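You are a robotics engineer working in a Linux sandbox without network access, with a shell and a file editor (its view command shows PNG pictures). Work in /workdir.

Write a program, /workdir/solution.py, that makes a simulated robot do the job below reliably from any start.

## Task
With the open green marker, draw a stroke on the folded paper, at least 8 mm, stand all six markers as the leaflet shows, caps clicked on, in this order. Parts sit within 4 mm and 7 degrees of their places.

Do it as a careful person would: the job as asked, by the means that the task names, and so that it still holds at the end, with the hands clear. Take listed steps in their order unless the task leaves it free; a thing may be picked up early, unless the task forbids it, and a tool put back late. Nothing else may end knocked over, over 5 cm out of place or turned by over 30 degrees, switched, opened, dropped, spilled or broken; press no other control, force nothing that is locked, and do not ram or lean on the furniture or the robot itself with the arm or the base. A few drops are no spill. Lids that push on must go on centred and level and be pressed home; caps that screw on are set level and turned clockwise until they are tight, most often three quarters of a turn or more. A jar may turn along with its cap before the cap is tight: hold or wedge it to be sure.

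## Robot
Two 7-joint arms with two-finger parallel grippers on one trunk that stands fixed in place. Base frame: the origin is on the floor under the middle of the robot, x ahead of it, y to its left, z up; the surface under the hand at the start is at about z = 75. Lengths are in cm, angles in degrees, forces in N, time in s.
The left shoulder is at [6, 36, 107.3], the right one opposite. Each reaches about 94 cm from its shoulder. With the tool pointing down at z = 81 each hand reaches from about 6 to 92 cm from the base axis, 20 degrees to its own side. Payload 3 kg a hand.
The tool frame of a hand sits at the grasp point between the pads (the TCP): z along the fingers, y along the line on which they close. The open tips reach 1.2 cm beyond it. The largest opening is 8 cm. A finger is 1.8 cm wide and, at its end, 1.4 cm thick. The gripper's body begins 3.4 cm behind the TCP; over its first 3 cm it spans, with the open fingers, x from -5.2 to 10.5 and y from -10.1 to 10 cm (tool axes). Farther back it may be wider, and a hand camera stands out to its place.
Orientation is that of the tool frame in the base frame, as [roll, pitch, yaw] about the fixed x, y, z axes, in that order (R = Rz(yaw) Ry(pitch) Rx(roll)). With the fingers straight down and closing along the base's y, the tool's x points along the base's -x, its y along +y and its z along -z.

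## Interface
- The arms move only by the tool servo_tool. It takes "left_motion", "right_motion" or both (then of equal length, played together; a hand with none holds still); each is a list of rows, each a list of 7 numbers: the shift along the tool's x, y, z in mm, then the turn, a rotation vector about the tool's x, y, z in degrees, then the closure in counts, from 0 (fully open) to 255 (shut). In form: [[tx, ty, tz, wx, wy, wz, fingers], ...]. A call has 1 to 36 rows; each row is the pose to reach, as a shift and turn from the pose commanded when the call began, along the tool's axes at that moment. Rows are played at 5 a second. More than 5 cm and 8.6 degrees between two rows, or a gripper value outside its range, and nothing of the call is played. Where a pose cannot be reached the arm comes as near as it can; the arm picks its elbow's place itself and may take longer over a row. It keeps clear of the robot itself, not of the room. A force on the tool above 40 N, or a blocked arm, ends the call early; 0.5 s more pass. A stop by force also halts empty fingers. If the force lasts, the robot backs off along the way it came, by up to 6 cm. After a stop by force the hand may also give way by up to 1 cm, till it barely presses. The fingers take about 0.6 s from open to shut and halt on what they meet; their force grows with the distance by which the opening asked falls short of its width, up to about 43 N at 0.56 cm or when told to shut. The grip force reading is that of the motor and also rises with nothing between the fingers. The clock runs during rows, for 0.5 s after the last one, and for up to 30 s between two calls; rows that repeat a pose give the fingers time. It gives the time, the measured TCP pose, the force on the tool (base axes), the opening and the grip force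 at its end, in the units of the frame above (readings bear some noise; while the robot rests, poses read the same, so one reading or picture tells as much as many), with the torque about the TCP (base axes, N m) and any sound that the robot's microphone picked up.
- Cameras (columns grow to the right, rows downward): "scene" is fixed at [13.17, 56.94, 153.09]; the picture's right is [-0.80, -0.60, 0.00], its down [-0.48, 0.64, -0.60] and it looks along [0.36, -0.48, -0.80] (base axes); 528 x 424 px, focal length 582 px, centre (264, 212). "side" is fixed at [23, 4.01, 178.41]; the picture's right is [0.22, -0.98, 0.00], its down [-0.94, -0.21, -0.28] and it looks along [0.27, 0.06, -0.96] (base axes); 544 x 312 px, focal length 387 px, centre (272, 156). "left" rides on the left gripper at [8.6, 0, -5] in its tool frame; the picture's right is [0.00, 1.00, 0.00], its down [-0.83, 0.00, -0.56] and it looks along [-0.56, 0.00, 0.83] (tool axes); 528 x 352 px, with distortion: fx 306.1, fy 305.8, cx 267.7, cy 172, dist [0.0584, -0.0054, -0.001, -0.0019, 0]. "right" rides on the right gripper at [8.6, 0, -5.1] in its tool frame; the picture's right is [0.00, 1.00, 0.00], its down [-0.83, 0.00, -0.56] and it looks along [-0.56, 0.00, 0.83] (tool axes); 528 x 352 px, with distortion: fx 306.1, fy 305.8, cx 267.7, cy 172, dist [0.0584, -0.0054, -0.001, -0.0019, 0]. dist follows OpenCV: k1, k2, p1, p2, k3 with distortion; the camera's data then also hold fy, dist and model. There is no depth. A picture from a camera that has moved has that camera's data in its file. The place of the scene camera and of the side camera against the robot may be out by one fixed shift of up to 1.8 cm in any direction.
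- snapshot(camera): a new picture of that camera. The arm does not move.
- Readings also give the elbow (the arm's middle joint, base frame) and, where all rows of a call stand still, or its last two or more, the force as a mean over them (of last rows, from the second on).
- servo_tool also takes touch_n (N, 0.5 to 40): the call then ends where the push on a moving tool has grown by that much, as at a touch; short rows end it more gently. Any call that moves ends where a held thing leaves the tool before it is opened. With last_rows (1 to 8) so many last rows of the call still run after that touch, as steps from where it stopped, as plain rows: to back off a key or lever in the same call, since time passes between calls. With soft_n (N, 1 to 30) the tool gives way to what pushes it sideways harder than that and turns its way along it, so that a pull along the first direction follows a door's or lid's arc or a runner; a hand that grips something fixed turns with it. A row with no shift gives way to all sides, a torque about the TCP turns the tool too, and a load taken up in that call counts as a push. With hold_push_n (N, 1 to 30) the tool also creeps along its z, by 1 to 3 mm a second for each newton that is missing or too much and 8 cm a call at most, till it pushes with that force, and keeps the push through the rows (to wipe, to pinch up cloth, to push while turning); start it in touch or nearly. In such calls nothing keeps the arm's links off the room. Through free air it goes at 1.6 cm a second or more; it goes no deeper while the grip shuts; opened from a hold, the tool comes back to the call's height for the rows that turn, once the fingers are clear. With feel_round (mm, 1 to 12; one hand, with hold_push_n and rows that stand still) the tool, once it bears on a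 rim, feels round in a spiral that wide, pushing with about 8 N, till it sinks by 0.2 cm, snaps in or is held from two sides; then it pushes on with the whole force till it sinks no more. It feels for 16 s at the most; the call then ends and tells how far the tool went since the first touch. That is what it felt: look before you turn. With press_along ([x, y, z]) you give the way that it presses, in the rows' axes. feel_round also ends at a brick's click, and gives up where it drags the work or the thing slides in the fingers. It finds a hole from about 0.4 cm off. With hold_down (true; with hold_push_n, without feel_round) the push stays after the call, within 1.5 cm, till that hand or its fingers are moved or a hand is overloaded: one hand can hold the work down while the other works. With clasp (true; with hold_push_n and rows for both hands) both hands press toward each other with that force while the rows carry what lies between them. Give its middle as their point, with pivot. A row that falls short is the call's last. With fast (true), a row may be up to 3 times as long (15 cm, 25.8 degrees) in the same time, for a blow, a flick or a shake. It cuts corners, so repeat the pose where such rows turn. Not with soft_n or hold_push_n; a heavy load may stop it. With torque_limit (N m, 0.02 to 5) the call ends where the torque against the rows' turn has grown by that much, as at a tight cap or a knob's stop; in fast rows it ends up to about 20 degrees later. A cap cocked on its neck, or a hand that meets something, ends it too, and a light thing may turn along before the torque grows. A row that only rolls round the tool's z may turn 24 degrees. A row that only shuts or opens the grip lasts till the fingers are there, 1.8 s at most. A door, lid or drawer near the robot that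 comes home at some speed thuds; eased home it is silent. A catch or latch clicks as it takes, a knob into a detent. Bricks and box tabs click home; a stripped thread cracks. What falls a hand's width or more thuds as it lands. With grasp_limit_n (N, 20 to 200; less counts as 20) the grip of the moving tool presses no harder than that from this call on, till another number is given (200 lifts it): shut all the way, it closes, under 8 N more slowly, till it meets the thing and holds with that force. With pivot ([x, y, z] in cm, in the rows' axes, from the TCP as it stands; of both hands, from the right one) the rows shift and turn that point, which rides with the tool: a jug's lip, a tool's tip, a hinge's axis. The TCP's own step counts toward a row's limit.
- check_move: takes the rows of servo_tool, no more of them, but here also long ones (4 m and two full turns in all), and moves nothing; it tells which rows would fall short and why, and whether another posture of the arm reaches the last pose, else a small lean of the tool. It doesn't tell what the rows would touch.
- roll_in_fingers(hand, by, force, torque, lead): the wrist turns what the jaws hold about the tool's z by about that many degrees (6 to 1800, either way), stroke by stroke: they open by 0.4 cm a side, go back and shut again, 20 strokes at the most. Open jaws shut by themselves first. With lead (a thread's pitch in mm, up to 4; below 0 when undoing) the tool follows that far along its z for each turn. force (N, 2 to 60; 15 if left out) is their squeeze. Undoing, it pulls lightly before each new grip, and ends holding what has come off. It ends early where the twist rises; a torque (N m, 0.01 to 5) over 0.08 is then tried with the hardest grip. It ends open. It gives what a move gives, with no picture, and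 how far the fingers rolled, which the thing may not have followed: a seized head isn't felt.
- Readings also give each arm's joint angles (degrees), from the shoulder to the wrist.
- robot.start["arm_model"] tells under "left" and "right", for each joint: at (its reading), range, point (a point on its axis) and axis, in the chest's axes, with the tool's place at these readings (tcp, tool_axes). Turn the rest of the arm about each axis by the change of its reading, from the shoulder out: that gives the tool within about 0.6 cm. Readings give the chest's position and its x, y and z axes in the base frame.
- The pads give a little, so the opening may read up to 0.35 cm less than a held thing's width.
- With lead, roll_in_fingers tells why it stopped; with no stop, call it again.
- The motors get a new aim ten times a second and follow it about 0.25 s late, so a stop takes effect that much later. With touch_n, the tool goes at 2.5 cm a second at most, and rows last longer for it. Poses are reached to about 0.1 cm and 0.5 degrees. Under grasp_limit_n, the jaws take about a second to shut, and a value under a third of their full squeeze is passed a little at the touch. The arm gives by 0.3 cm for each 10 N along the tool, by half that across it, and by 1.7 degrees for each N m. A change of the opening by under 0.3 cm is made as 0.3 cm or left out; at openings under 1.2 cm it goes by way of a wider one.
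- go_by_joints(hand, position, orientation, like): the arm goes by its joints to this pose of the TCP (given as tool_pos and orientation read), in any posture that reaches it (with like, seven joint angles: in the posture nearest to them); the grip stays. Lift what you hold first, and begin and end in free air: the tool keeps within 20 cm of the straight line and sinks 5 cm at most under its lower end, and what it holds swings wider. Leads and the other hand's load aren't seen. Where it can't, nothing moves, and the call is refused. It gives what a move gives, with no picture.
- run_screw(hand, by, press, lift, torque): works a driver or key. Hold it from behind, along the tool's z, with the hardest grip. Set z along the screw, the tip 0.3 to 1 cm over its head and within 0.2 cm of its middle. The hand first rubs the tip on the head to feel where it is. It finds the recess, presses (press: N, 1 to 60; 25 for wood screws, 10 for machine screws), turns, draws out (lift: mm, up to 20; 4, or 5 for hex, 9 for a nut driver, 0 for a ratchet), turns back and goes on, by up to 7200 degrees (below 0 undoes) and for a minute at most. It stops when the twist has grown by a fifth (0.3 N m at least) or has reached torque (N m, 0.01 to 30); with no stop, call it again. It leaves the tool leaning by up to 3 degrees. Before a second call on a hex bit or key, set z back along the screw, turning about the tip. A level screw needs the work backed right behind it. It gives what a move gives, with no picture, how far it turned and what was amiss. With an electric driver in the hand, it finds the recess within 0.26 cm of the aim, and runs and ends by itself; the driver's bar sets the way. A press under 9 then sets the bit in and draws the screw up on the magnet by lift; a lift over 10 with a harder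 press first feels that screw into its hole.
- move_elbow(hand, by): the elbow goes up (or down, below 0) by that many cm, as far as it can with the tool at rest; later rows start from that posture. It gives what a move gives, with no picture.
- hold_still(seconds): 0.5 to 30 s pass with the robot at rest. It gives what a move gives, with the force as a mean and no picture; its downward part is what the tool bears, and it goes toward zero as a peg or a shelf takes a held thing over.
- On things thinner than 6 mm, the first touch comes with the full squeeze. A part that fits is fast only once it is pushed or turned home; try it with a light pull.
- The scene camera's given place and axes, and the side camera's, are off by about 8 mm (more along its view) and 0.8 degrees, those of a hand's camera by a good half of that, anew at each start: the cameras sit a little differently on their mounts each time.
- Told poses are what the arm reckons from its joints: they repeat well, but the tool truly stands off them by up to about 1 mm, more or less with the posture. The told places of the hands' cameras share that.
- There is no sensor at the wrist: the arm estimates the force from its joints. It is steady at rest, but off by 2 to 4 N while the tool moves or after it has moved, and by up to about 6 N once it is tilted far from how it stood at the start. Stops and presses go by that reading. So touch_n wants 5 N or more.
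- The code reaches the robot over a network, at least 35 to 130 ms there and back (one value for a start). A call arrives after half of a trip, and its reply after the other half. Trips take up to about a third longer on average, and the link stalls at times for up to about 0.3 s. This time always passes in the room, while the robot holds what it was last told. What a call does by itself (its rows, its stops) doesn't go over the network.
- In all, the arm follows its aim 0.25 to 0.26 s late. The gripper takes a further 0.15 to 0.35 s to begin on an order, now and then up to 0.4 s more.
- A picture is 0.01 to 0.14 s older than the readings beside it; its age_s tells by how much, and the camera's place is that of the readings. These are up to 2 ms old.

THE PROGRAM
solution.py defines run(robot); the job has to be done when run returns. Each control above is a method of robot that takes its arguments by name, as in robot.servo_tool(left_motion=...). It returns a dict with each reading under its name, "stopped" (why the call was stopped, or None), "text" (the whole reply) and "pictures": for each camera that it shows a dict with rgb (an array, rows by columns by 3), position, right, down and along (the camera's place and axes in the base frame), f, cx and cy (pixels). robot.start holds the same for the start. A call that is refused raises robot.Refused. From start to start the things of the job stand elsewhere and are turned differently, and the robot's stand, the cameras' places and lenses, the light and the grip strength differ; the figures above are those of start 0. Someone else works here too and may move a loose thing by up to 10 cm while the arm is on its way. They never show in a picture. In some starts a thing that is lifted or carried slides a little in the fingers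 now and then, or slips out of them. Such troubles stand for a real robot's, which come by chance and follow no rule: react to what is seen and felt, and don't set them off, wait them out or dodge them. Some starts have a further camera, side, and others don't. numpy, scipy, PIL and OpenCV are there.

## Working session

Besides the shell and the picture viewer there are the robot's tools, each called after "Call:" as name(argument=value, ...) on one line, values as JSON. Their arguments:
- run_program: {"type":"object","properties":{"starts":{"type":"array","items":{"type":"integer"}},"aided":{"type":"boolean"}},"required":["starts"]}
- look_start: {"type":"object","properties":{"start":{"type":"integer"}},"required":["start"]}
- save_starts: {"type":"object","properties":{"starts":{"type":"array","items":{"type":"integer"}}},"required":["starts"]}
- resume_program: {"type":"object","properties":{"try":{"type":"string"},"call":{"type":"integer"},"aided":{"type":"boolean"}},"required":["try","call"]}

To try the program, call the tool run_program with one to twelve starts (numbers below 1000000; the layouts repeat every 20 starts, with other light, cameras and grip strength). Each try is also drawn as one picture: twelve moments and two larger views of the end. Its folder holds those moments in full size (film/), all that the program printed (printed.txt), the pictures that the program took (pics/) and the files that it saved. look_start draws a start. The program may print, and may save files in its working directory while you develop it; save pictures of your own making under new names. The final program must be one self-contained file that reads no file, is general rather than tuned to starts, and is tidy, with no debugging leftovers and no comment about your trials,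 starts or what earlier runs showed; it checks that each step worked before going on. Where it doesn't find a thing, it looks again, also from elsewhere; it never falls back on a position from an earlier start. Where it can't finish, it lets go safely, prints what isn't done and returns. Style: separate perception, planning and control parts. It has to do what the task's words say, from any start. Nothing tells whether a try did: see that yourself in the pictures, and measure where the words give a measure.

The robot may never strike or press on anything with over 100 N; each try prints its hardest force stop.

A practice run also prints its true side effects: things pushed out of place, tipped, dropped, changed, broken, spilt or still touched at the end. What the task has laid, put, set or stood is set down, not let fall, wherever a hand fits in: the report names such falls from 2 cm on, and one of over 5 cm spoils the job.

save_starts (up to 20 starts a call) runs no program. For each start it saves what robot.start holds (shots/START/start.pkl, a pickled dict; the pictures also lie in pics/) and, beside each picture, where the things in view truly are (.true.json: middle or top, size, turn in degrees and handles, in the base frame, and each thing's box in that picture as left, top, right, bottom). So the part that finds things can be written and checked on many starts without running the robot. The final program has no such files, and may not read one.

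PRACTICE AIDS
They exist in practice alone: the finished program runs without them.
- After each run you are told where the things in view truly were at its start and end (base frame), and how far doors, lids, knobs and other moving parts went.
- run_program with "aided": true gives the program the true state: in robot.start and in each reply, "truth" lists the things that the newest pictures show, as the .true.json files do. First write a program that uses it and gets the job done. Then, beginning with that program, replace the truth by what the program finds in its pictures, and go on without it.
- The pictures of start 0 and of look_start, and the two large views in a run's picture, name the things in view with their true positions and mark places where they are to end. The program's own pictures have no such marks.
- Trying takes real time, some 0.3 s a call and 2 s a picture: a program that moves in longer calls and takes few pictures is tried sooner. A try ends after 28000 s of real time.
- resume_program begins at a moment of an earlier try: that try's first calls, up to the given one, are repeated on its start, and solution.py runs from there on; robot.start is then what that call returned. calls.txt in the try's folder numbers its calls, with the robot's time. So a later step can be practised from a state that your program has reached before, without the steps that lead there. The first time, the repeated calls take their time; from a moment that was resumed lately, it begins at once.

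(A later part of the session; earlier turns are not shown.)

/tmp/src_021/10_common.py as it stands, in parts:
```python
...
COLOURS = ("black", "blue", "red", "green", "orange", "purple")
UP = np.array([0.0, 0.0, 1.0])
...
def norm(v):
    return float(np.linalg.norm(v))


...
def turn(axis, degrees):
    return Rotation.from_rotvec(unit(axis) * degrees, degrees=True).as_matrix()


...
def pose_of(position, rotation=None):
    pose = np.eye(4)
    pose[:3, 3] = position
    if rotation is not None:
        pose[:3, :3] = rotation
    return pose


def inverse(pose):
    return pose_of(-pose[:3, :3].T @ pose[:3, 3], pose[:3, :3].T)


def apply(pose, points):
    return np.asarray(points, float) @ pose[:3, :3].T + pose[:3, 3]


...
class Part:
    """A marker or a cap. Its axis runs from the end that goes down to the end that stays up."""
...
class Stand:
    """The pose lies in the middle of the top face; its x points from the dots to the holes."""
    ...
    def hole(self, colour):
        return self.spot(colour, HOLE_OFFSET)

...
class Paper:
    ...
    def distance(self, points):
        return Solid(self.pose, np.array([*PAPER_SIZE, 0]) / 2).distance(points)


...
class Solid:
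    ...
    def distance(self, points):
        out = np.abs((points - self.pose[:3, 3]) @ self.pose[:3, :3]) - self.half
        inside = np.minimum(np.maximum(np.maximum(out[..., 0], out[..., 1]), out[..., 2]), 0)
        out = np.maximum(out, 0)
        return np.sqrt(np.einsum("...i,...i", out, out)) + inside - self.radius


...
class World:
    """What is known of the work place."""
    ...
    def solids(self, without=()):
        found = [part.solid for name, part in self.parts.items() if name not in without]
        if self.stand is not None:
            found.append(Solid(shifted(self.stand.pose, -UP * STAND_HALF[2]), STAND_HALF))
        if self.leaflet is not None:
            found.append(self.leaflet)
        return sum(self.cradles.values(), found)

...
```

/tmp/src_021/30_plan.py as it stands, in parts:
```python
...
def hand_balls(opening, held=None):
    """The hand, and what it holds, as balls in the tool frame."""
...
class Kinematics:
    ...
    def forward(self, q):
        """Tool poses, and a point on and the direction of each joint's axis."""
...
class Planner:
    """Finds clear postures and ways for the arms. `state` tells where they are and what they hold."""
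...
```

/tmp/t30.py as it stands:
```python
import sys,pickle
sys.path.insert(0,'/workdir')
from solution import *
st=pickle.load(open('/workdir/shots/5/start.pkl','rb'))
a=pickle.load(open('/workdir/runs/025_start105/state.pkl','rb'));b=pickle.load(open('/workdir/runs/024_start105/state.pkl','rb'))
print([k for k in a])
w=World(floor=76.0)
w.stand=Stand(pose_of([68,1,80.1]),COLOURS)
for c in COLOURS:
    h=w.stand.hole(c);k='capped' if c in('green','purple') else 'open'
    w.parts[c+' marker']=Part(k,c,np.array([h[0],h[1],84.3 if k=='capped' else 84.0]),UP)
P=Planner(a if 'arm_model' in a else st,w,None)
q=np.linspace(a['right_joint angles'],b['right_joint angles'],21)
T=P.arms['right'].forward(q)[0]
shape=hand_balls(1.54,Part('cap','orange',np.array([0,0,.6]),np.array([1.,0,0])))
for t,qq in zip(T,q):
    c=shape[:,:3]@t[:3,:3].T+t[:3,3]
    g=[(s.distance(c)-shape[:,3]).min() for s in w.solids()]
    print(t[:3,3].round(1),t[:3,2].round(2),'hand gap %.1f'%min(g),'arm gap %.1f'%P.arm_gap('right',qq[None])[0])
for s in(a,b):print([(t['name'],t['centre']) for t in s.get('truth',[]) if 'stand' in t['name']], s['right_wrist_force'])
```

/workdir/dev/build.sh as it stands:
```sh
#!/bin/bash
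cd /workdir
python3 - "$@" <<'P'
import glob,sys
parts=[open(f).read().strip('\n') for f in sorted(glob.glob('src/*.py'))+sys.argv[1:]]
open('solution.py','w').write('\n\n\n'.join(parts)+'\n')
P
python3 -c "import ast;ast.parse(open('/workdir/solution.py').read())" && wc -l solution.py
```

Call:
resume_program(try="021_start105", call=531, aided=true)

```text
start 105: the program ran to its end; ended at 838 s after 8 calls; force stops 0; side effects: tm orange cap is still touched; picture: runs/026_start105/film.png
truly, at the start (base frame, cm): open green marker middle [52.4, 22.0, 77.5], turned -90.0 degrees; folded paper middle [52.0, 1.1, 76.0], its own corners [[45.7, 4.7, 75.9], [45.7, -2.4, 76.1], [58.1, -2.7, 76.1], [58.1, 5.0, 75.9]], 40% lying open; open black marker middle [52.4, 27.5, 77.5], turned -90.0 degrees; open blue marker middle [52.4, -31.0, 77.5], turned -90.0 degrees; open red marker middle [52.4, -25.5, 77.5], turned -90.0 degrees; open orange marker middle [52.4, 33.0, 77.5], turned -90.0 degrees; capped purple marker middle [52.7, -20.0, 77.5], turned -90.0 degrees; loose black cap middle [67.3, -18.2, 76.7], turned 1.0 degrees; loose blue cap middle [67.0, 30.5, 77.6], turned -90.0 degrees; loose red cap middle [71.2, 24.1, 76.7], turned -72.0 degrees; loose green cap middle [67.0, -25.5, 77.6], turned -90.0 degrees; loose orange cap middle [62.3, -29.1, 76.7], turned 40.0 degrees; marker stand middle [68.0, 1.0, 78.0], turned -90.0 degrees; trying board middle [59.0, 1.0, 76.3], turned -90.0 degrees; small whiteboard middle [78.5, 55.0, 75.4], turned -87.0 degrees
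truly, at the end (base frame, cm): open green marker middle [68.6, -1.2, 84.0], turned -90.0 degrees; folded paper middle [52.0, 1.1, 76.0], its own corners [[45.7, 4.7, 75.9], [45.7, -2.4, 76.1], [58.1, -2.7, 76.1], [58.0, 5.0, 75.9]], 40% lying open; open black marker middle [68.6, 12.3, 84.0], turned -90.0 degrees; open blue marker middle [68.5, 7.8, 84.0], turned -90.0 degrees; open red marker middle [68.7, 3.3, 84.0], turned -90.0 degrees; open orange marker middle [68.6, -5.7, 84.0], turned -90.0 degrees; capped purple marker middle [68.6, -10.2, 84.3], turned -90.0 degrees; loose black cap middle [67.3, -18.2, 76.7], turned 1.0 degrees; loose blue cap middle [67.0, 30.5, 77.6], turned -90.0 degrees; loose red cap middle [71.2, 24.1, 76.7], turned -72.0 degrees; loose green cap middle [68.6, -1.2, 89.9], turned -60.0 degrees; loose orange cap middle [60.3, -5.8, 96.6], turned -170.0 degrees; marker stand middle [68.0, 1.0, 78.0], turned -90.0 degrees; trying board middle [59.0, 1.0, 76.3], turned -90.0 degrees; marker stand leaflet middle [93.1, 11.6, 88.3], turned -88.0 degrees
[60.96, -27.37, 101.83] [[68.0, 1.0, 78.0]]
[59.58, -5.74, 112.03] [[68.0, 1.0, 78.0]]
[59.6, -5.69, 96.78] [[68.0, 1.0, 78.0]]
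```

```bash
cd /workdir && cat src/10_common.py src/30_plan.py > solution.py && cat >> solution.py <<'E'
def run(robot):
    def show(tag):
        r = robot.snapshot(camera="scene")
        print(tag, [t["centre"] for t in r.get("truth", []) if t["name"] == "marker stand"])
    arm = Planner(robot.start, World(), None).arms["right"]
    for q in np.linspace(robot.start["right_joint angles"], [31.0, 12.4, 3.6, 129.5, -125.2, 40.8, -33.2], 11)[1:]:
        T = arm.forward(q)[0][0]
        r = robot.go_by_joints(hand="right", position=T[:3, 3].tolist(), orientation=Rotation.from_matrix(T[:3, :3]).as_euler("xyz", degrees=True).tolist(), like=q.tolist())
        robot.hold_still(seconds=1)
        show((r["right_tool_pos"], r["right_wrist_force"]))
E
```

```text
(no output)
```

Call:
resume_program(try="021_start105", call=531, aided=true)

```text
start 105: the program ran to its end; ended at 852 s after 30 calls; force stops 0; side effects: tm orange cap is still touched; picture: runs/027_start105/film.png
truly, at the start (base frame, cm): open green marker middle [52.4, 22.0, 77.5], turned -90.0 degrees; folded paper middle [52.0, 1.1, 76.0], its own corners [[45.7, 4.7, 75.9], [45.7, -2.4, 76.1], [58.1, -2.7, 76.1], [58.1, 5.0, 75.9]], 40% lying open; open black marker middle [52.4, 27.5, 77.5], turned -90.0 degrees; open blue marker middle [52.4, -31.0, 77.5], turned -90.0 degrees; open red marker middle [52.4, -25.5, 77.5], turned -90.0 degrees; open orange marker middle [52.4, 33.0, 77.5], turned -90.0 degrees; capped purple marker middle [52.7, -20.0, 77.5], turned -90.0 degrees; loose black cap middle [67.3, -18.2, 76.7], turned 1.0 degrees; loose blue cap middle [67.0, 30.5, 77.6], turned -90.0 degrees; loose red cap middle [71.2, 24.1, 76.7], turned -72.0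 degrees; loose green cap middle [67.0, -25.5, 77.6], turned -90.0 degrees; loose orange cap middle [62.3, -29.1, 76.7], turned 40.0 degrees; marker stand middle [68.0, 1.0, 78.0], turned -90.0 degrees; trying board middle [59.0, 1.0, 76.3], turned -90.0 degrees; small whiteboard middle [78.5, 55.0, 75.4], turned -87.0 degrees
truly, at the end (base frame, cm): open green marker middle [68.6, -1.2, 84.0], turned -90.0 degrees; folded paper middle [52.0, 1.1, 76.0], its own corners [[45.7, 4.7, 75.9], [45.7, -2.4, 76.1], [58.1, -2.7, 76.1], [58.0, 5.0, 75.9]], 40% lying open; open black marker middle [68.6, 12.3, 84.0], turned -90.0 degrees; open blue marker middle [68.5, 7.8, 84.0], turned -90.0 degrees; open red marker middle [68.7, 3.3, 84.0], turned -90.0 degrees; open orange marker middle [68.6, -5.7, 84.0], turned -90.0 degrees; capped purple marker middle [68.6, -10.2, 84.3], turned -90.0 degrees; loose black cap middle [67.3, -18.2, 76.7], turned 1.0 degrees; loose blue cap middle [67.0, 30.5, 77.6], turned -90.0 degrees; loose red cap middle [71.2, 24.1, 76.7], turned -72.0 degrees; loose green cap middle [68.6, -1.2, 89.9], turned -60.0 degrees; loose orange cap middle [60.3, -5.8, 96.6], turned -170.0 degrees; marker stand middle [68.0, 1.0, 78.0], turned -90.0 degrees; trying board middle [59.0, 1.0, 76.3], turned -90.0 degrees; marker stand leaflet middle [93.1, 11.6, 88.3], turned -88.0 degrees
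([61.47, -26.29, 80.69], [-1.5, 0.0, -0.9]) [[68.0, 1.0, 78.0]]
([60.71, -23.98, 81.62], [-1.7, 1.0, -0.5]) [[68.0, 1.0, 78.0]]
([60.16, -22.07, 82.81], [-1.6, -0.2, -0.2]) [[68.0, 1.0, 78.0]]
([59.77, -20.15, 84.07], [-2.4, 1.5, 0.5]) [[68.0, 1.0, 78.0]]
([59.66, -18.34, 85.58], [-1.6, 0.5, 0.4]) [[68.0, 1.0, 78.0]]
([59.68, -16.41, 87.31], [-2.1, 1.5, 0.4]) [[68.0, 1.0, 78.0]]
([59.83, -14.3, 89.34], [-2.6, 1.7, -0.2]) [[68.0, 1.0, 78.0]]
([60.03, -11.79, 91.6], [-3.4, 1.7, 0.5]) [[68.0, 1.0, 78.0]]
([60.02, -8.94, 94.11], [-1.5, 1.6, -0.5]) [[68.0, 1.0, 78.0]]
([59.61, -5.7, 96.9], [-3.3, 2.2, -0.2]) [[68.0, 1.0, 78.0]]
```

```bash
cd /workdir && cat > solution.py <<'E'
def run(robot):
    r = robot.go_by_joints(hand="right", position=[59.6, -5.7, 96.8], orientation=[-179.3, -68.2, -1.0], like=[31.0, 12.4, 3.6, 129.5, -125.2, 40.8, -33.2])
    print(r["text"])
    robot.hold_still(seconds=1)
    r = robot.snapshot(camera="scene")
    print([t["centre"] for t in r.get("truth", []) if t["name"] == "marker stand"])
E
```

```text
(no output)
```

Call:
resume_program(try="021_start105", call=531, aided=true)

```text
start 105: the program ran to its end; ended at 832 s after 3 calls; force stops 0; side effects: tm orange cap is still touched; picture: runs/028_start105/film.png
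truly, at the start (base frame, cm): open green marker middle [52.4, 22.0, 77.5], turned -90.0 degrees; folded paper middle [52.0, 1.1, 76.0], its own corners [[45.7, 4.7, 75.9], [45.7, -2.4, 76.1], [58.1, -2.7, 76.1], [58.1, 5.0, 75.9]], 40% lying open; open black marker middle [52.4, 27.5, 77.5], turned -90.0 degrees; open blue marker middle [52.4, -31.0, 77.5], turned -90.0 degrees; open red marker middle [52.4, -25.5, 77.5], turned -90.0 degrees; open orange marker middle [52.4, 33.0, 77.5], turned -90.0 degrees; capped purple marker middle [52.7, -20.0, 77.5], turned -90.0 degrees; loose black cap middle [67.3, -18.2, 76.7], turned 1.0 degrees; loose blue cap middle [67.0, 30.5, 77.6], turned -90.0 degrees; loose red cap middle [71.2, 24.1, 76.7], turned -72.0 degrees; loose green cap middle [67.0, -25.5, 77.6], turned -90.0 degrees; loose orange cap middle [62.3, -29.1, 76.7], turned 40.0 degrees; marker stand middle [68.0, 1.0, 78.0], turned -90.0 degrees; trying board middle [59.0, 1.0, 76.3], turned -90.0 degrees; small whiteboard middle [78.5, 55.0, 75.4], turned -87.0 degrees
truly, at the end (base frame, cm): open green marker middle [66.9, 3.5, 84.0], turned -95.0 degrees; folded paper middle [52.0, 1.1, 76.0], its own corners [[45.7, 4.7, 75.9], [45.7, -2.4, 76.1], [58.1, -2.7, 76.1], [58.0, 5.0, 75.9]], 40% lying open; open black marker middle [68.0, 17.0, 84.0], turned -95.0 degrees; open blue marker middle [67.6, 12.4, 84.0], turned -95.0 degrees; open red marker middle [67.3, 8.0, 84.0], turned -95.0 degrees; open orange marker middle [66.5, -1.0, 84.0], turned -95.0 degrees; capped purple marker middle [66.1, -5.5, 84.3], turned -96.0 degrees; loose black cap middle [67.3, -18.2, 76.7], turned 1.0 degrees; loose blue cap middle [67.0, 30.5, 77.6], turned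 -90.0 degrees; loose red cap middle [71.2, 24.1, 76.7], turned -72.0 degrees; loose green cap middle [66.9, 3.5, 89.9], turned -65.0 degrees; loose orange cap middle [60.3, -5.8, 96.6], turned -171.0 degrees; trying board middle [59.0, 1.0, 76.3], turned -90.0 degrees; marker stand middle [66.5, 5.8, 78.0], turned -95.0 degrees; marker stand leaflet middle [93.1, 11.6, 88.3], turned -88.0 degrees
t: 830.5
left_tool_pos: [38.0, 44.02, 107.96]
left_orientation: [-179.8, 0.0, -179.9]
left_wrist_force: [-1.2, -0.8, 0.5]
left_wrist_torque: [0.02, -0.28, -0.04]
left_gripper_width: 8.01
left_grip_force: 0.1
left_joint angles: [-8.2, -40.7, -5.3, 154.3, -3.6, 66.3, -10.7]
left_elbow: [-8.29, 34.7, 136.58]
right_tool_pos: [59.62, -5.69, 96.82]
right_orientation: [-179.3, -68.1, -1.1]
right_wrist_force: [-2.3, 1.9, -0.1]
right_wrist_torque: [-0.08, -0.02, -0.45]
right_gripper_width: 1.54
right_grip_force: 26.8
right_joint angles: [31.6, 12.4, 3.1, 129.5, -124.8, 40.7, -33.4]
right_elbow: [18.41, -27.91, 136.4]
chest position: [-0.01, -0.01, 107.31]
chest axes: [[1.0, 0.0, 0.0], [0.0, 1.0, 0.0], [0.0, 0.0, 1.0]]
[[66.5, 5.8, 78.0]]
```

```bash
cd /workdir && ls -la runs/028_start105 runs/028_start105/film; tail -5 runs/028_start105/calls.txt; tail -32 runs/027_start105/calls.txt | head -12
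```

```text
runs/028_start105:
total 912
drwxr-xr-x  4 agent agent   4096 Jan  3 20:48 .
drwxr-xr-x 93 agent agent   4096 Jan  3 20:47 ..
-rw-r--r--  1 agent agent  12111 Jan  1  1970 calls.txt
drwxr-xr-x  2 agent agent   4096 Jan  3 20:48 film
-rw-r--r--  1 agent agent 895947 Jan  1  1970 film.png
drwxr-xr-x  2 agent agent   4096 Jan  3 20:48 pics
-rw-r--r--  1 agent agent    739 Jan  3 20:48 printed.txt
-rw-r--r--  1 agent agent    349 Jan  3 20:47 solution.py

runs/028_start105/film:
total 3080
drwxr-xr-x 2 agent agent   4096 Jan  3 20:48 .
drwxr-xr-x 4 agent agent   4096 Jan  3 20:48 ..
-rw-r--r-- 1 agent agent 261529 Jan  1  1970 00_824s.png
-rw-r--r-- 1 agent agent 261529 Jan  1  1970 01_824s.png
-rw-r--r-- 1 agent agent 261529 Jan  1  1970 02_824s.png
-rw-r--r-- 1 agent agent 261638 Jan  1  1970 03_832s.png
-rw-r--r-- 1 agent agent 261638 Jan  1  1970 04_832s.png
-rw-r--r-- 1 agent agent 261638 Jan  1  1970 05_832s.png
-rw-r--r-- 1 agent agent 261638 Jan  1  1970 06_832s.png
-rw-r--r-- 1 agent agent 261638 Jan  1  1970 07_832s.png
-rw-r--r-- 1 agent agent 261638 Jan  1  1970 08_832s.png
-rw-r--r-- 1 agent agent 261681 Jan  1  1970 09_832s.png
-rw-r--r-- 1 agent agent 261681 Jan  1  1970 10_832s.png
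-rw-r--r-- 1 agent agent 261681 Jan  1  1970 11_832s.png
530 824.4 s servo_tool
531 825.5 s hold_still
532 830.5 s go_by_joints
533 832.1 s hold_still
534 832.1 s snapshot
530 824.4 s servo_tool
531 825.5 s hold_still
532 826.5 s go_by_joints
533 828.1 s hold_still
534 828.2 s snapshot
535 829.3 s go_by_joints
536 830.8 s hold_still
537 830.9 s snapshot
538 832.0 s go_by_joints
539 833.5 s hold_still
540 833.5 s snapshot
541 834.6 s go_by_joints
```

View /workdir/runs/028_start105/film.png

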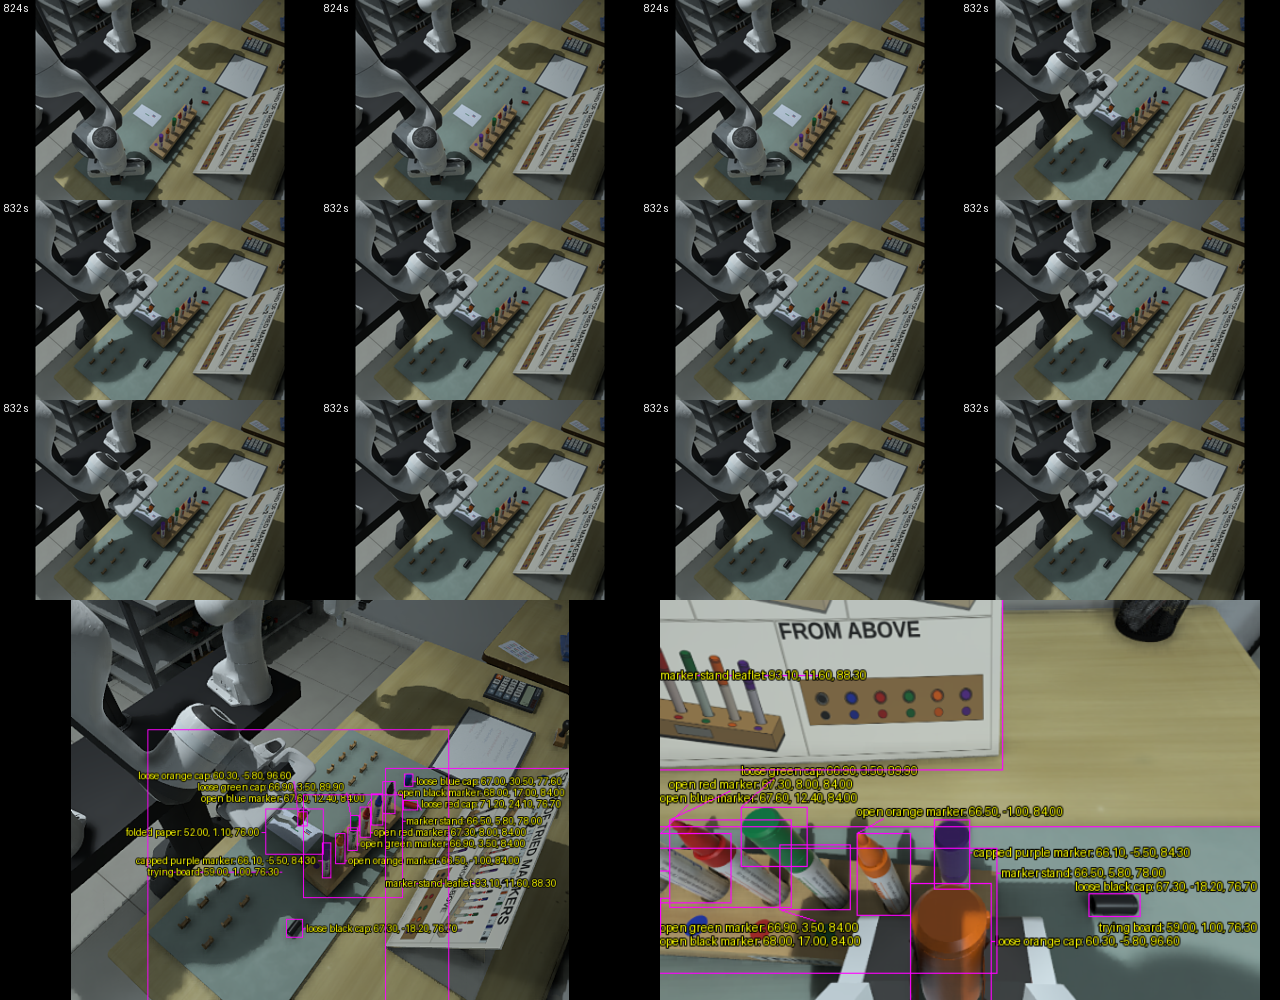

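```bash
cd /workdir && dev/build.sh dev/hook.py; cat >> /tmp/t30.py <<'E'
from scipy.spatial.transform import Slerp
def rep(name,T):
    G=[]
    for t in T:
        c=shape[:,:3]@t[:3,:3].T+t[:3,3]
        G.append(min((s.distance(c)-shape[:,3]).min() for s in w.solids()))
    R=Rotation.from_matrix(T[:,:3,:3]);ang=np.degrees((R[1:]*R[:-1].inv()).magnitude()).sum()
    print(name,np.round(G,1),'turn %.0f len %.0f'%(ang,np.linalg.norm(np.diff(T[:,:3,3],axis=0),axis=1).sum()))
np.set_printoptions(linewidth=200,suppress=True)
rep('joint',T)
s=np.linspace(0,1,21);C=np.tile(np.eye(4),(21,1,1));C[:,:3,3]=np.linspace(T[0,:3,3],T[-1,:3,3],21);C[:,:3,:3]=Slerp([0,1],Rotation.from_matrix(T[[0,-1],:3,:3]))(s).as_matrix()
rep('cart',C)
d=q[-1]-q[0];F=lambda Q:P.arms['right'].forward(Q)[0]
rep('samespeed',F(q[0]+np.sign(d)*np.minimum(np.abs(d),s[:,None]*np.abs(d).max())))
for lag in(.05,.1,.2,-.05,-.1):
  for js in([4],[6],[4,5,6]):
    S=np.tile(s[:,None],(1,7));S[:,js]=np.clip(S[:,js]-lag,0,1);rep('lag%s %s'%(lag,js),F(q[0]+S*d))
E
python3 /tmp/t30.py | tail -18; grep -h REFUSED runs/*/debug.txt | cut -d' ' -f4- | sed 's/^[ 0-9.p]*//' | sort | uniq -c | sort -rn | head -5 | cut -c1-400;  grep -h "\.\. go_by_joints" runs/*/debug.txt | sed 's/^[ 0-9.p]*//' | sort | uniq -c | sort -rn | head -8 | cut -c1-300
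```

```text
2387 solution.py
joint [7.9 5.6 3.8 3.3 3.  4.3 6.  6.6 6.5 6.  6.  5.3 3.8 3.8 5.4 5.9 5.6 6.1 6.9 7.9 8.6] turn 227 len 29
cart [7.9 8.4 8.8 8.8 8.8 8.6 8.1 7.9 7.9 8.2 7.7 7.1 6.6 6.2 6.  6.1 6.4 6.9 7.5 8.1 8.6] turn 141 len 29
samespeed [ 7.9  4.4  8.9 12.5 12.6 11.3 10.   9.1  8.9  9.3  9.3  9.   9.1  9.2  9.   8.9  8.8  8.7  8.8  8.6  8.6] turn 234 len 41
lag0.05 [4] [7.9 6.4 4.4 3.6 3.3 4.  5.6 6.4 6.5 6.1 5.9 6.  4.3 3.6 4.7 6.  6.  6.2 7.  7.8 8.6] turn 221 len 29
lag0.05 [6] [7.9 5.9 4.  3.2 2.9 3.8 5.6 6.5 6.6 6.  5.9 5.9 4.4 4.1 5.3 5.9 5.7 6.1 6.9 7.9 8.6] turn 223 len 29
lag0.05 [4, 5, 6] [7.9 6.9 4.8 3.6 3.5 3.8 5.1 6.3 6.2 6.  5.7 6.2 4.8 4.1 4.9 6.3 6.1 6.3 7.2 8.  8.7] turn 218 len 29
lag0.1 [4] [7.9 6.4 5.2 3.9 3.6 4.  5.3 6.4 6.4 6.2 5.9 6.3 5.  3.8 4.2 5.7 6.5 6.4 7.  7.8 8.8] turn 216 len 28
lag0.1 [6] [7.9 5.9 4.3 3.1 3.  3.5 5.  6.5 6.5 6.1 5.8 6.2 5.  4.5 5.4 5.8 5.7 6.1 6.9 7.9 8.6] turn 219 len 29
lag0.1 [4, 5, 6] [7.9 6.9 6.  4.2 3.1 3.2 4.7 6.  5.8 5.9 5.6 5.8 5.8 4.7 4.8 6.3 6.6 6.6 7.3 8.1 9. ] turn 208 len 28
lag0.2 [4] [7.9 6.4 5.2 4.5 3.9 3.3 4.9 6.4 6.2 6.4 6.1 6.1 6.4 4.7 3.8 4.7 6.1 7.1 7.3 8.  8.8] turn 204 len 27
lag0.2 [6] [7.9 5.9 4.3 3.2 3.  3.2 4.1 5.7 6.3 6.3 5.8 5.9 6.1 5.3 5.7 5.8 5.7 6.2 6.9 7.9 8.6] turn 211 len 29
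lag0.2 [4, 5, 6] [7.9 6.9 6.  4.7 3.4 2.4 1.7 3.6 5.8 5.2 5.5 5.4 5.8 6.4 5.6 5.8 7.2 7.6 7.8 8.5 9.2] turn 189 len 28
lag-0.05 [4] [7.  4.9 3.4 2.9 3.1 4.8 6.4 6.8 6.4 6.  6.2 4.6 3.5 4.2 5.6 5.4 5.4 6.2 6.9 7.8 8.6] turn 220 len 29
lag-0.05 [6] [7.5 5.2 3.7 3.2 3.2 4.8 6.5 6.7 6.4 6.  6.2 4.6 3.2 3.6 5.1 5.9 5.6 6.2 6.9 8.  8.6] turn 224 len 29
lag-0.05 [4, 5, 6] [6.6 4.6 3.6 2.8 3.5 5.4 6.9 7.  6.5 6.2 6.1 4.  3.  3.9 5.2 5.3 5.3 6.1 6.8 7.7 8.6] turn 217 len 30
lag-0.1 [4] [6.3 4.3 3.3 2.6 3.5 5.3 6.8 6.9 6.3 6.  5.6 3.9 3.4 4.7 5.4 5.  5.4 6.1 7.1 7.8 8.6] turn 213 len 29
lag-0.1 [6] [7.1 5.  3.8 3.1 3.6 5.4 6.8 6.8 6.3 6.  6.1 3.9 2.6 3.5 4.8 5.8 5.6 6.2 6.9 8.  8.6] turn 220 len 29
lag-0.1 [4, 5, 6] [5.7 4.4 3.4 3.3 4.9 6.7 7.  7.  6.6 6.5 4.8 2.8 2.7 4.4 5.3 4.8 5.1 5.8 6.7 7.7 8.6] turn 206 len 30
     97 REFUSED go_by_joints it found no way there; nothing moved
    103 go_by_joints stops so far: 1, the hardest at 40 N
     81 go_by_joints stops so far: 2, the hardest at 40 N
      1 go_by_joints stopped (right hand): the force on the tool passed its limit at 135 N (the readings are from after the stop); the commanded pose is now the measured one
      1 go_by_joints stopped (right hand): the force on the tool passed its limit at 115 N (the readings are from after the stop); the commanded pose is now the measured one
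```

```bash
cd /workdir && for r in 022 023 026 027; do ls runs/${r}_start105/film | tr '\n' ' '; echo; done; tail -9 runs/026_start105/calls.txt | tr '\n' ';'; echo; tail -30 runs/027_start105/calls.txt | tr '\n' ';'; echo; grep -B6 -A2 "passed its limit at 1[0-9][0-9] N" runs/*/debug.txt | cut -c1-260
```

```text
00_0s.png 01_37s.png 02_73s.png 03_115s.png 04_159s.png 05_221s.png 06_276s.png 07_382s.png 08_528s.png 09_655s.png 10_768s.png 11_826s.png 
00_824s.png 01_824s.png 02_824s.png 03_832s.png 04_832s.png 05_832s.png 06_832s.png 07_832s.png 08_832s.png 09_832s.png 10_832s.png 11_832s.png 
00_824s.png 01_824s.png 02_828s.png 03_828s.png 04_828s.png 05_835s.png 06_835s.png 07_838s.png 08_838s.png 09_838s.png 10_838s.png 11_838s.png 
00_824s.png 01_828s.png 02_831s.png 03_834s.png 04_836s.png 05_839s.png 06_842s.png 07_844s.png 08_847s.png 09_850s.png 10_852s.png 11_852s.png 
531 825.5 s hold_still;532 828.2 s servo_tool;533 828.3 s snapshot;534 833.5 s go_by_joints;535 835.0 s hold_still;536 835.1 s snapshot;537 836.6 s go_by_joints;538 838.1 s hold_still;539 838.2 s snapshot;
532 826.5 s go_by_joints;533 828.1 s hold_still;534 828.2 s snapshot;535 829.3 s go_by_joints;536 830.8 s hold_still;537 830.9 s snapshot;538 832.0 s go_by_joints;539 833.5 s hold_still;540 833.5 s snapshot;541 834.6 s go_by_joints;542 836.2 s hold_still;543 836.2 s snapshot;544 837.3 s go_by_joints;545 838.9 s hold_still;546 838.9 s snapshot;547 840.0 s go_by_joints;548 841.6 s hold_still;549 841.6 s snapshot;550 842.7 s go_by_joints;551 844.3 s hold_still;552 844.3 s snapshot;553 845.4 s go_by_joints;554 847.0 s hold_still;555 847.0 s snapshot;556 848.1 s go_by_joints;557 849.6 s hold_still;558 849.7 s snapshot;559 850.8 s go_by_joints;560 852.3 s hold_still;561 852.4 s snapshot;
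runs/015_start24/debug.txt-  80  111.6 p22 > find_paper right
runs/015_start24/debug.txt-  83  115.8 p23 FAULT paper [ 5.68 -2.15  0.  ]
runs/015_start24/debug.txt-  90  126.6 p24     fit_held 0.82
runs/015_start24/debug.txt-  90  126.6 p24   own <green marker [-0.42  0.04  0.06] [0.992, 0.006, -0.129]> 0.08 False
runs/015_start24/debug.txt-  90  126.6 p24 hold green marker [-0.62  0.    0.06] lean 4.9 side 0.0 w 1.47 err [-0.1  -0.01  0.01] tilt 122.2/122 yaw -0/0.0
runs/015_start24/debug.txt-  90  126.6 p24     is_paper True
runs/015_start24/debug.txt:  92  129.9 p24   .. servo_tool stopped in row 2 (left hand): the force on the tool passed its limit at 113 N (the readings are from after the stop); the commanded pose is now the measured one
runs/015_start24/debug.txt-  93  130.6 p24   .. servo_tool stopped in row 1 (left hand): the force on the tool changed by as much as was asked; the commanded pose now lies on the row's line, as far along as the tool got
runs/015_start24/debug.txt-  93  130.6 p24 pen [64.19 -6.18 77.96] [-0.5  1.5  2.2]
--
runs/015_start24/debug.txt- 100  144.8 p25 pen [64.18 -6.16 78.  ] [-0.1  0.1 -1.1]
runs/015_start24/debug.txt- 101  148.0 p25 pen [61.91 -6.15 77.99] [ 0.5  0.9 -0.5]
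runs/015_start24/debug.txt- 105  153.6 p26     fit_held 0.85
runs/015_start24/debug.txt- 105  153.6 p26   own <green marker [-0.44  0.04  0.06] [0.992, 0.004, -0.124]> 0.07 False
runs/015_start24/debug.txt- 105  153.6 p26 hold green marker [-0.62  0.    0.06] lean 4.9 side 0.0 w 1.47 err [-0.05  0.02 -0.04] tilt 121.9/122 yaw -0/0.0
runs/015_start24/debug.txt- 105  153.6 p26     stroke_length 0.00
runs/015_start24/debug.txt: 106  157.8 p26   .. servo_tool stopped in row 16 (left hand): the force on the tool passed its limit at 100 N (the readings are from after the stop); the commanded pose is now the measured one
runs/015_start24/debug.txt- 107  159.2 p26   .. servo_tool stopped in row 4 (left hand): the force on the tool changed by as much as was asked; the commanded pose now lies on the row's line, as far along as the tool got
runs/015_start24/debug.txt- 107  159.2 p26 pen [64.25 -5.94 77.91] [-0.1  1.5  0.4]
runs/015_start24/debug.txt- 108  162.4 p26 pen [62.   -5.93 77.83] [ 0.6 -0.1 -1.2]
runs/015_start24/debug.txt- 112  168.0 p27     fit_held 0.85
runs/015_start24/debug.txt- 112  168.0 p27   own <green marker [-0.42  0.04  0.06] [0.992, 0.004, -0.129]> 0.07 False
runs/015_start24/debug.txt- 112  168.0 p27 hold green marker [-0.62  0.    0.06] lean 4.9 side 0.0 w 1.47 err [-0.1  -0.   -0.06] tilt 122.0/122 yaw 0/0.0
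runs/015_start24/debug.txt- 112  168.0 p27     stroke_length 0.00
runs/015_start24/debug.txt: 113  172.4 p27   .. servo_tool stopped in row 15 (left hand): the force on the tool passed its limit at 108 N (the readings are from after the stop); the commanded pose is now the measured one
runs/015_start24/debug.txt- 114  174.4 p27   .. servo_tool stopped in row 4 (left hand): the force on the tool changed by as much as was asked; the commanded pose now lies on the row's line, as far along as the tool got
runs/015_start24/debug.txt- 115  175.8 p27   .. servo_tool stopped in row 4 (left hand): the force on the tool changed by as much as was asked; the commanded pose now lies on the row's line, as far along as the tool got
--
runs/018_start58/debug.txt-1379 2256.4 p284     hollowness 0.00
runs/018_start58/debug.txt-1379 2256.4 p284     hollowness 0.00
runs/018_start58/debug.txt-1379 2256.4 p284     hollowness 0.00
runs/018_start58/debug.txt-1379 2256.4 p284 inspect <black cap [ 51.76 -17.57  76.72] [-0.804, 0.595, 0.002]> -> None None
runs/018_start58/debug.txt-1389 2272.2 p287     fit_loose 0.31
runs/018_start58/debug.txt-1389 2272.2 p287 inspect <black cap [ 53.56 -17.77  77.59] [-0.004, 0.001, 1.0]> -> None None
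runs/018_start58/debug.txt:1398 2287.8 p289   .. go_by_joints stopped (right hand): the force on the tool passed its limit at 115 N (the readings are from after the stop); the commanded pose is now the measured one
runs/018_start58/debug.txt-1398 2287.8 p289 SETBACK swing_to the arm was stopped on its way
runs/018_start58/debug.txt-1398 2287.8 p289 > put_cap black
--
runs/019_start63/debug.txt- 888 1644.1 p164 > find orange cap
runs/019_start63/debug.txt- 904 1666.4 p169     fit_loose 0.23
runs/019_start63/debug.txt- 904 1666.4 p169 inspect <orange cap [ 68.76 -22.42  76.63] [-0.903, 0.429, 0.004]> -> None None
runs/019_start63/debug.txt- 932 1719.4 p176 SETBACK find the orange cap was not found
runs/019_start63/debug.txt- 932 1719.4 p176 > put_cap orange
runs/019_start63/debug.txt- 932 1719.4 p176 > find orange cap
runs/019_start63/debug.txt: 944 1739.1 p179   .. go_by_joints stopped (right hand): the force on the tool passed its limit at 135 N (the readings are from after the stop); the commanded pose is now the measured one
runs/019_start63/debug.txt- 944 1739.1 p179 SETBACK swing_to the arm was stopped on its way
runs/019_start63/debug.txt- 945 1741.2 p179 > put_cap orange
```

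```bash
cd /workdir && cat src/10_common.py src/30_plan.py > solution.py && cat >> solution.py <<'E'
def run(robot):
    arm = Planner(robot.start, World(), None).arms["right"]
    S = dict(t=robot.hold_still(seconds=0.5)["t"])
    def go(q):
        T = arm.forward(q)[0][0]
        r = robot.go_by_joints(hand="right", position=T[:3, 3].tolist(), orientation=Rotation.from_matrix(T[:3, :3]).as_euler("xyz", degrees=True).tolist(), like=q.tolist())
        d = r["t"] - S["t"]; S["t"] = r["t"]
        return round(d, 1)
    def stand():
        r = robot.snapshot(camera="scene"); S["t"] = r.get("t", S["t"] + 0.1)
        return [t["centre"][:2] for t in r.get("truth", []) if t["name"] == "marker stand"]
    A = np.array(robot.start["right_joint angles"]); B = np.array([31.0, 12.4, 3.6, 129.5, -125.2, 40.8, -33.2])
    for f in (0.2, 0.4, 0.5, 0.6, 0.7, 0.8, 0.9, 1.0, 1.0):
        print(f, go(A + f * (B - A)), stand(), go(A), stand())
    for k in (1, 2):
        e = np.array([4.0 * k, 0, 0, 0, 0, 0, 0])
        print("j1", go(A + e), go(B + e), stand())
E
```

```text
(no output)
```

Call:
resume_program(try="021_start105", call=531, aided=true)

```text
start 105: the program ran to its end; ended at 905 s after 43 calls; force stops 0; side effects: tm orange cap is still touched; picture: runs/029_start105/film.png
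truly, at the start (base frame, cm): open green marker middle [52.4, 22.0, 77.5], turned -90.0 degrees; folded paper middle [52.0, 1.1, 76.0], its own corners [[45.7, 4.7, 75.9], [45.7, -2.4, 76.1], [58.1, -2.7, 76.1], [58.1, 5.0, 75.9]], 40% lying open; open black marker middle [52.4, 27.5, 77.5], turned -90.0 degrees; open blue marker middle [52.4, -31.0, 77.5], turned -90.0 degrees; open red marker middle [52.4, -25.5, 77.5], turned -90.0 degrees; open orange marker middle [52.4, 33.0, 77.5], turned -90.0 degrees; capped purple marker middle [52.7, -20.0, 77.5], turned -90.0 degrees; loose black cap middle [67.3, -18.2, 76.7], turned 1.0 degrees; loose blue cap middle [67.0, 30.5, 77.6], turned -90.0 degrees; loose red cap middle [71.2, 24.1, 76.7], turned -72.0 degrees; loose green cap middle [67.0, -25.5, 77.6], turned -90.0 degrees; loose orange cap middle [62.3, -29.1, 76.7], turned 40.0 degrees; marker stand middle [68.0, 1.0, 78.0], turned -90.0 degrees; trying board middle [59.0, 1.0, 76.3], turned -90.0 degrees; small whiteboard middle [78.5, 55.0, 75.4], turned -87.0 degrees
truly, at the end (base frame, cm): open green marker middle [67.9, 3.0, 84.0], turned -90.0 degrees; folded paper middle [52.0, 1.1, 76.0], its own corners [[45.7, 4.7, 75.9], [45.7, -2.4, 76.1], [58.1, -2.7, 76.1], [58.0, 5.0, 75.9]], 40% lying open; open black marker middle [68.2, 16.5, 84.0], turned -92.0 degrees; open blue marker middle [68.1, 12.0, 84.0], turned -92.0 degrees; open red marker middle [68.0, 7.4, 84.0], turned -91.0 degrees; open orange marker middle [67.8, -1.5, 84.0], turned -92.0 degrees; capped purple marker middle [67.6, -6.0, 84.4], turned -92.0 degrees; loose black cap middle [67.3, -18.2, 76.7], turned 1.0 degrees; loose blue cap middle [67.0, 30.5, 77.6], turned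 -90.0 degrees; loose red cap middle [71.2, 24.1, 76.7], turned -72.0 degrees; loose green cap middle [67.9, 3.0, 89.9], turned -60.0 degrees; loose orange cap middle [55.7, 1.4, 96.5], turned -157.0 degrees; trying board middle [59.0, 1.0, 76.3], turned -90.0 degrees; marker stand middle [67.3, 5.2, 78.0], turned -91.0 degrees; marker stand leaflet middle [93.1, 11.6, 88.3], turned -88.0 degrees
0.2 1.4 [[68.0, 1.0]] 1.4 [[68.0, 1.0]]
0.4 2.0 [[68.0, 1.0]] 2.0 [[68.0, 1.0]]
0.5 2.3 [[68.0, 1.0]] 2.4 [[68.0, 1.0]]
0.6 2.7 [[68.0, 1.0]] 2.8 [[68.0, 1.0]]
0.7 3.3 [[68.0, 1.0]] 3.3 [[68.0, 1.0]]
0.8 3.8 [[68.0, 1.0]] 3.8 [[68.0, 1.0]]
0.9 4.4 [[68.0, 1.0]] 4.5 [[68.0, 1.0]]
1.0 5.0 [[67.4, 4.4]] 5.0 [[67.4, 4.4]]
1.0 5.1 [[67.3, 4.4]] 5.0 [[67.3, 4.4]]
j1 1.0 5.1 [[67.3, 5.2]]
j1 5.0 5.1 [[67.3, 5.2]]
```

```bash
cd /workdir && dev/build.sh dev/hook.py; head -21 /tmp/t30.py > /tmp/t31.py; sed -i '/^for t,qq/,$d' /tmp/t31.py; cat >> /tmp/t31.py <<'E'
np.set_printoptions(linewidth=200,suppress=True,precision=1)
for s,t in zip(np.linspace(0,1,21),T):
    I=inverse(t)
    print('%.2f'%s,'purple top',apply(I,w.parts['purple marker'].top),'axis',I[:3,2],'stand corners',apply(I,[64.5,-13,80.1]),apply(I,[71.5,-13,80.1]))
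m=a['arm_model']['right']
print(np.array(m['range']),np.array(m['point']),np.array(m['axis']),m['at'],m['tcp'])
E
python3 /tmp/t31.py; ls runs/027_start105/pics | head -30
```

```text
2387 solution.py
['stopped', 'text', 't', 'left_tool_pos', 'left_orientation', 'left_wrist_force', 'left_mean force', 'left_wrist_torque', 'left_gripper_width', 'left_grip_force', 'left_joint angles', 'left_elbow', 'right_tool_pos', 'right_orientation', 'right_wrist_force', 'right_mean force', 'right_wrist_torque', 'right_gripper_width', 'right_grip_force', 'right_joint angles', 'right_elbow', 'chest position', 'chest axes', 'truth', 'arm_model']
0.00 purple top [  9.2  16.8 -12.6] axis [-0.1 -0.  -1. ] stand corners [10.7 11.9 -1.2] [ 6.2 17.3 -0.8]
0.05 purple top [  4.3  17.1 -12.6] axis [-0.1 -0.  -1. ] stand corners [ 7.  13.  -1.2] [ 1.6 17.4 -0.8]
0.10 purple top [ -0.3  16.4 -12.6] axis [-0.1 -0.1 -1. ] stand corners [ 3.4 13.2 -1.1] [-2.8 16.4 -0.7]
0.15 purple top [ -4.5  14.6 -12.3] axis [-0.1 -0.2 -1. ] stand corners [ 0.1 12.6 -0.9] [-6.6 14.6 -0.4]
0.20 purple top [ -7.9  12.1 -11.9] axis [-0.1 -0.2 -1. ] stand corners [-2.8 11.4 -0.5] [-9.7 12.   0.1]
0.25 purple top [-10.5   8.9 -11.2] axis [-0.1 -0.3 -1. ] stand corners [-5.1  9.7 -0. ] [-12.    9.    0.8]
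0.30 purple top [-12.2   5.4 -10.3] axis [-0.1 -0.3 -0.9] stand corners [-6.8  7.8  0.6] [-13.4   5.8   1.7]
0.35 purple top [-13.    1.8  -9.3] axis [-0.  -0.4 -0.9] stand corners [-7.9  5.8  1.4] [-14.    2.6   2.8]
0.40 purple top [-12.9  -1.6  -8. ] axis [ 0.  -0.4 -0.9] stand corners [-8.3  3.8  2.3] [-13.7  -0.3   4.1]
0.45 purple top [-11.9  -4.7  -6.5] axis [ 0.1 -0.5 -0.9] stand corners [-8.3  2.1  3.3] [-12.8  -2.8   5.5]
0.50 purple top [-10.3  -7.2  -4.8] axis [ 0.2 -0.5 -0.8] stand corners [-7.9  0.8  4.4] [-11.3  -4.7   7. ]
0.55 purple top [-8.2 -9.  -3. ] axis [ 0.2 -0.5 -0.8] stand corners [-7.2 -0.   5.6] [-9.6 -5.9  8.6]
0.60 purple top [ -5.9 -10.   -1.1] axis [ 0.3 -0.5 -0.8] stand corners [-6.5 -0.4  6.8] [-7.7 -6.3 10.3]
0.65 purple top [ -3.5 -10.1   0.8] axis [ 0.4 -0.5 -0.7] stand corners [-5.8 -0.2  7.9] [-6.  -5.9 11.9]
0.70 purple top [-1.3 -9.4  2.7] axis [ 0.5 -0.5 -0.7] stand corners [-5.4  0.5  8.9] [-4.6 -4.8 13.4]
0.75 purple top [ 0.5 -8.   4.5] axis [ 0.6 -0.5 -0.6] stand corners [-5.4  1.6  9.8] [-3.7 -3.1 14.7]
0.80 purple top [ 1.7 -5.9  6.1] axis [ 0.7 -0.4 -0.6] stand corners [-5.9  2.9 10.6] [-3.6 -1.  15.9]
0.85 purple top [ 2.2 -3.4  7.6] axis [ 0.8 -0.3 -0.5] stand corners [-6.9  4.3 11.1] [-4.2  1.3 16.8]
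0.90 purple top [ 1.8 -0.7  8.8] axis [ 0.8 -0.2 -0.5] stand corners [-8.6  5.6 11.3] [-5.7  3.6 17.3]
0.95 purple top [0.6 2.  9.7] axis [ 0.9 -0.1 -0.4] stand corners [-10.9   6.7  11.2] [-8.   5.7 17.5]
1.00 purple top [-1.6  4.5 10.3] axis [ 0.9 -0.  -0.4] stand corners [-13.7   7.3  10.7] [-11.1   7.3  17.2]
[[-164.  164.]
 [ -99.   99.]
 [-164.  164.]
 [   6.  174.]
 [-164.  164.]
 [ -33.  179.]
 [-209.  119.]] [[  6.  -36.    0. ]
 [  6.  -36.    0. ]
 [  3.5 -36.5  31.5]
 [ 11.4 -34.2  32.1]
 [ 47.7 -23.5  21.6]
 [ 47.7 -23.5  21.6]
 [ 56.2 -21.1  10.9]] [[ 0.   0.   1. ]
 [-0.2  1.   0. ]
 [-0.1 -0.   1. ]
 [-0.3  1.  -0. ]
 [ 0.9  0.2 -0.5]
 [-0.3  1.  -0. ]
 [-0.  -0.  -1. ]] [11.33, -4.56, 5.12, 122.25, 0.45, 62.36, 16.08] [56.16, -21.08, 0.9]
590_scene.json
590_scene.png
593_scene.json
593_scene.png
596_scene.json
596_scene.png
599_scene.json
599_scene.png
602_scene.json
602_scene.png
605_scene.json
605_scene.png
608_scene.json
608_scene.png
611_scene.json
611_scene.png
614_scene.json
614_scene.png
617_scene.json
617_scene.png
```

```bash
cd /workdir && cat src/10_common.py src/30_plan.py > solution.py && cat >> solution.py <<'E'
def run(robot):
    arm = Planner(robot.start, World(), None).arms["right"]
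    shape = hand_balls(1.54, Part('cap', 'orange', np.array([0, 0, .6]), np.array([1., 0, 0])))
    S = dict(t=robot.hold_still(seconds=0.5)["t"])
    log = open("probe.txt", "w")
    def go(q):
        T = arm.forward(q)[0][0]
        r = robot.go_by_joints(hand="right", position=T[:3, 3].tolist(), orientation=Rotation.from_matrix(T[:3, :3]).as_euler("xyz", degrees=True).tolist(), like=q.tolist())
        d = r["t"] - S["t"]; S["t"] = r["t"]
        return round(d, 1)
    def stand():
        r = robot.snapshot(camera="scene")
        return [np.array([*t["centre"][:2], t["yaw"] + 90]) for t in r.get("truth", []) if t["name"] == "marker stand"][0]
    def gap(a, b, s):
        w = World(); w.stand = Stand(pose_of([s[0], s[1], 80.1], turn(UP, s[2])), COLOURS)
        for c in COLOURS:
            h = w.stand.hole(c); k = 'capped' if c in ('green', 'purple') else 'open'
            w.parts[c] = Part(k, c, np.array([h[0], h[1], 84.3 if k == 'capped' else 84.0]), UP)
        G = [min((x.distance(apply(t, shape[:, :3])) - shape[:, 3]).min() for x in w.solids()) for t in arm.forward(np.linspace(a, b, 41))[0]]
        return round(float(min(G)), 1), np.argmin(G) / 40
    A = np.array(robot.start["right_joint angles"]); B = np.array([31.0, 12.4, 3.6, 129.5, -125.2, 40.8, -33.2])
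    e = np.eye(7)[0]
    for f, k0 in ((1.0, -7), (0.9, 0), (0.7, 0), (0.4, 1)):
        s0 = stand()
        for k in k0 + (s0[1] - 1) + np.arange(10):
            a = A + k * e; b = a + f * (B - A)
            go(a); d = go(b); s = stand()
            print(f, k, d, gap(a, b, s0), s - s0, file=log, flush=True)
            go(b - 4 * e)
            for u in (2 / 3, 1 / 3, 0):
                go(a + u * (b - a) - 4 * e)
            if norm((s - s0)[:2]) > 0.15:
                print(f, round(k, 1), d, gap(a, b, s0), (s - s0).round(1))
                break
E
```

```text
(no output)
```

Call:
resume_program(try="021_start105", call=531, aided=true)

```text
start 105: the program ran to its end; ended at 1193 s after 257 calls; force stops 0; side effects: tm orange cap is still touched; picture: runs/030_start105/film.png
truly, at the start (base frame, cm): open green marker middle [52.4, 22.0, 77.5], turned -90.0 degrees; folded paper middle [52.0, 1.1, 76.0], its own corners [[45.7, 4.7, 75.9], [45.7, -2.4, 76.1], [58.1, -2.7, 76.1], [58.1, 5.0, 75.9]], 40% lying open; open black marker middle [52.4, 27.5, 77.5], turned -90.0 degrees; open blue marker middle [52.4, -31.0, 77.5], turned -90.0 degrees; open red marker middle [52.4, -25.5, 77.5], turned -90.0 degrees; open orange marker middle [52.4, 33.0, 77.5], turned -90.0 degrees; capped purple marker middle [52.7, -20.0, 77.5], turned -90.0 degrees; loose black cap middle [67.3, -18.2, 76.7], turned 1.0 degrees; loose blue cap middle [67.0, 30.5, 77.6], turned -90.0 degrees; loose red cap middle [71.2, 24.1, 76.7], turned -72.0 degrees; loose green cap middle [67.0, -25.5, 77.6], turned -90.0 degrees; loose orange cap middle [62.3, -29.1, 76.7], turned 40.0 degrees; marker stand middle [68.0, 1.0, 78.0], turned -90.0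 degrees; trying board middle [59.0, 1.0, 76.3], turned -90.0 degrees; small whiteboard middle [78.5, 55.0, 75.4], turned -87.0 degrees
truly, at the end (base frame, cm): open green marker middle [68.0, 0.3, 84.0], turned -92.0 degrees; folded paper middle [52.0, 1.1, 76.0], its own corners [[45.7, 4.7, 75.9], [45.7, -2.4, 76.1], [58.1, -2.7, 76.1], [58.0, 5.0, 75.9]], 40% lying open; open black marker middle [68.4, 13.9, 84.0], turned -92.0 degrees; open blue marker middle [68.3, 9.3, 84.0], turned -92.0 degrees; open red marker middle [68.2, 4.8, 84.0], turned -92.0 degrees; open orange marker middle [67.9, -4.2, 84.0], turned -92.0 degrees; capped purple marker middle [67.8, -8.7, 84.4], turned -92.0 degrees; loose black cap middle [67.3, -18.2, 76.7], turned 1.0 degrees; loose blue cap middle [67.0, 30.5, 77.6], turned -90.0 degrees; loose red cap middle [71.2, 24.1, 76.7], turned -72.0 degrees; loose green cap middle [68.0, 0.3, 89.9], turned -61.0 degrees; loose orange cap middle [61.1, -21.9, 79.1], turned 53.0 degrees; trying board middle [59.0, 1.0, 76.3], turned -90.0 degrees; marker stand middle [67.5, 2.6, 78.0], turned -92.0 degrees
truly, parts that move: left cabinet drawer slides from 0 (shut) to 330 (open) mm: 0 at the start, 0 to 0 on the way, 0 at the end
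1.0 -2.0 5.1 (3.5, np.float64(0.225)) [-0.5  1.6 -2. ]
```

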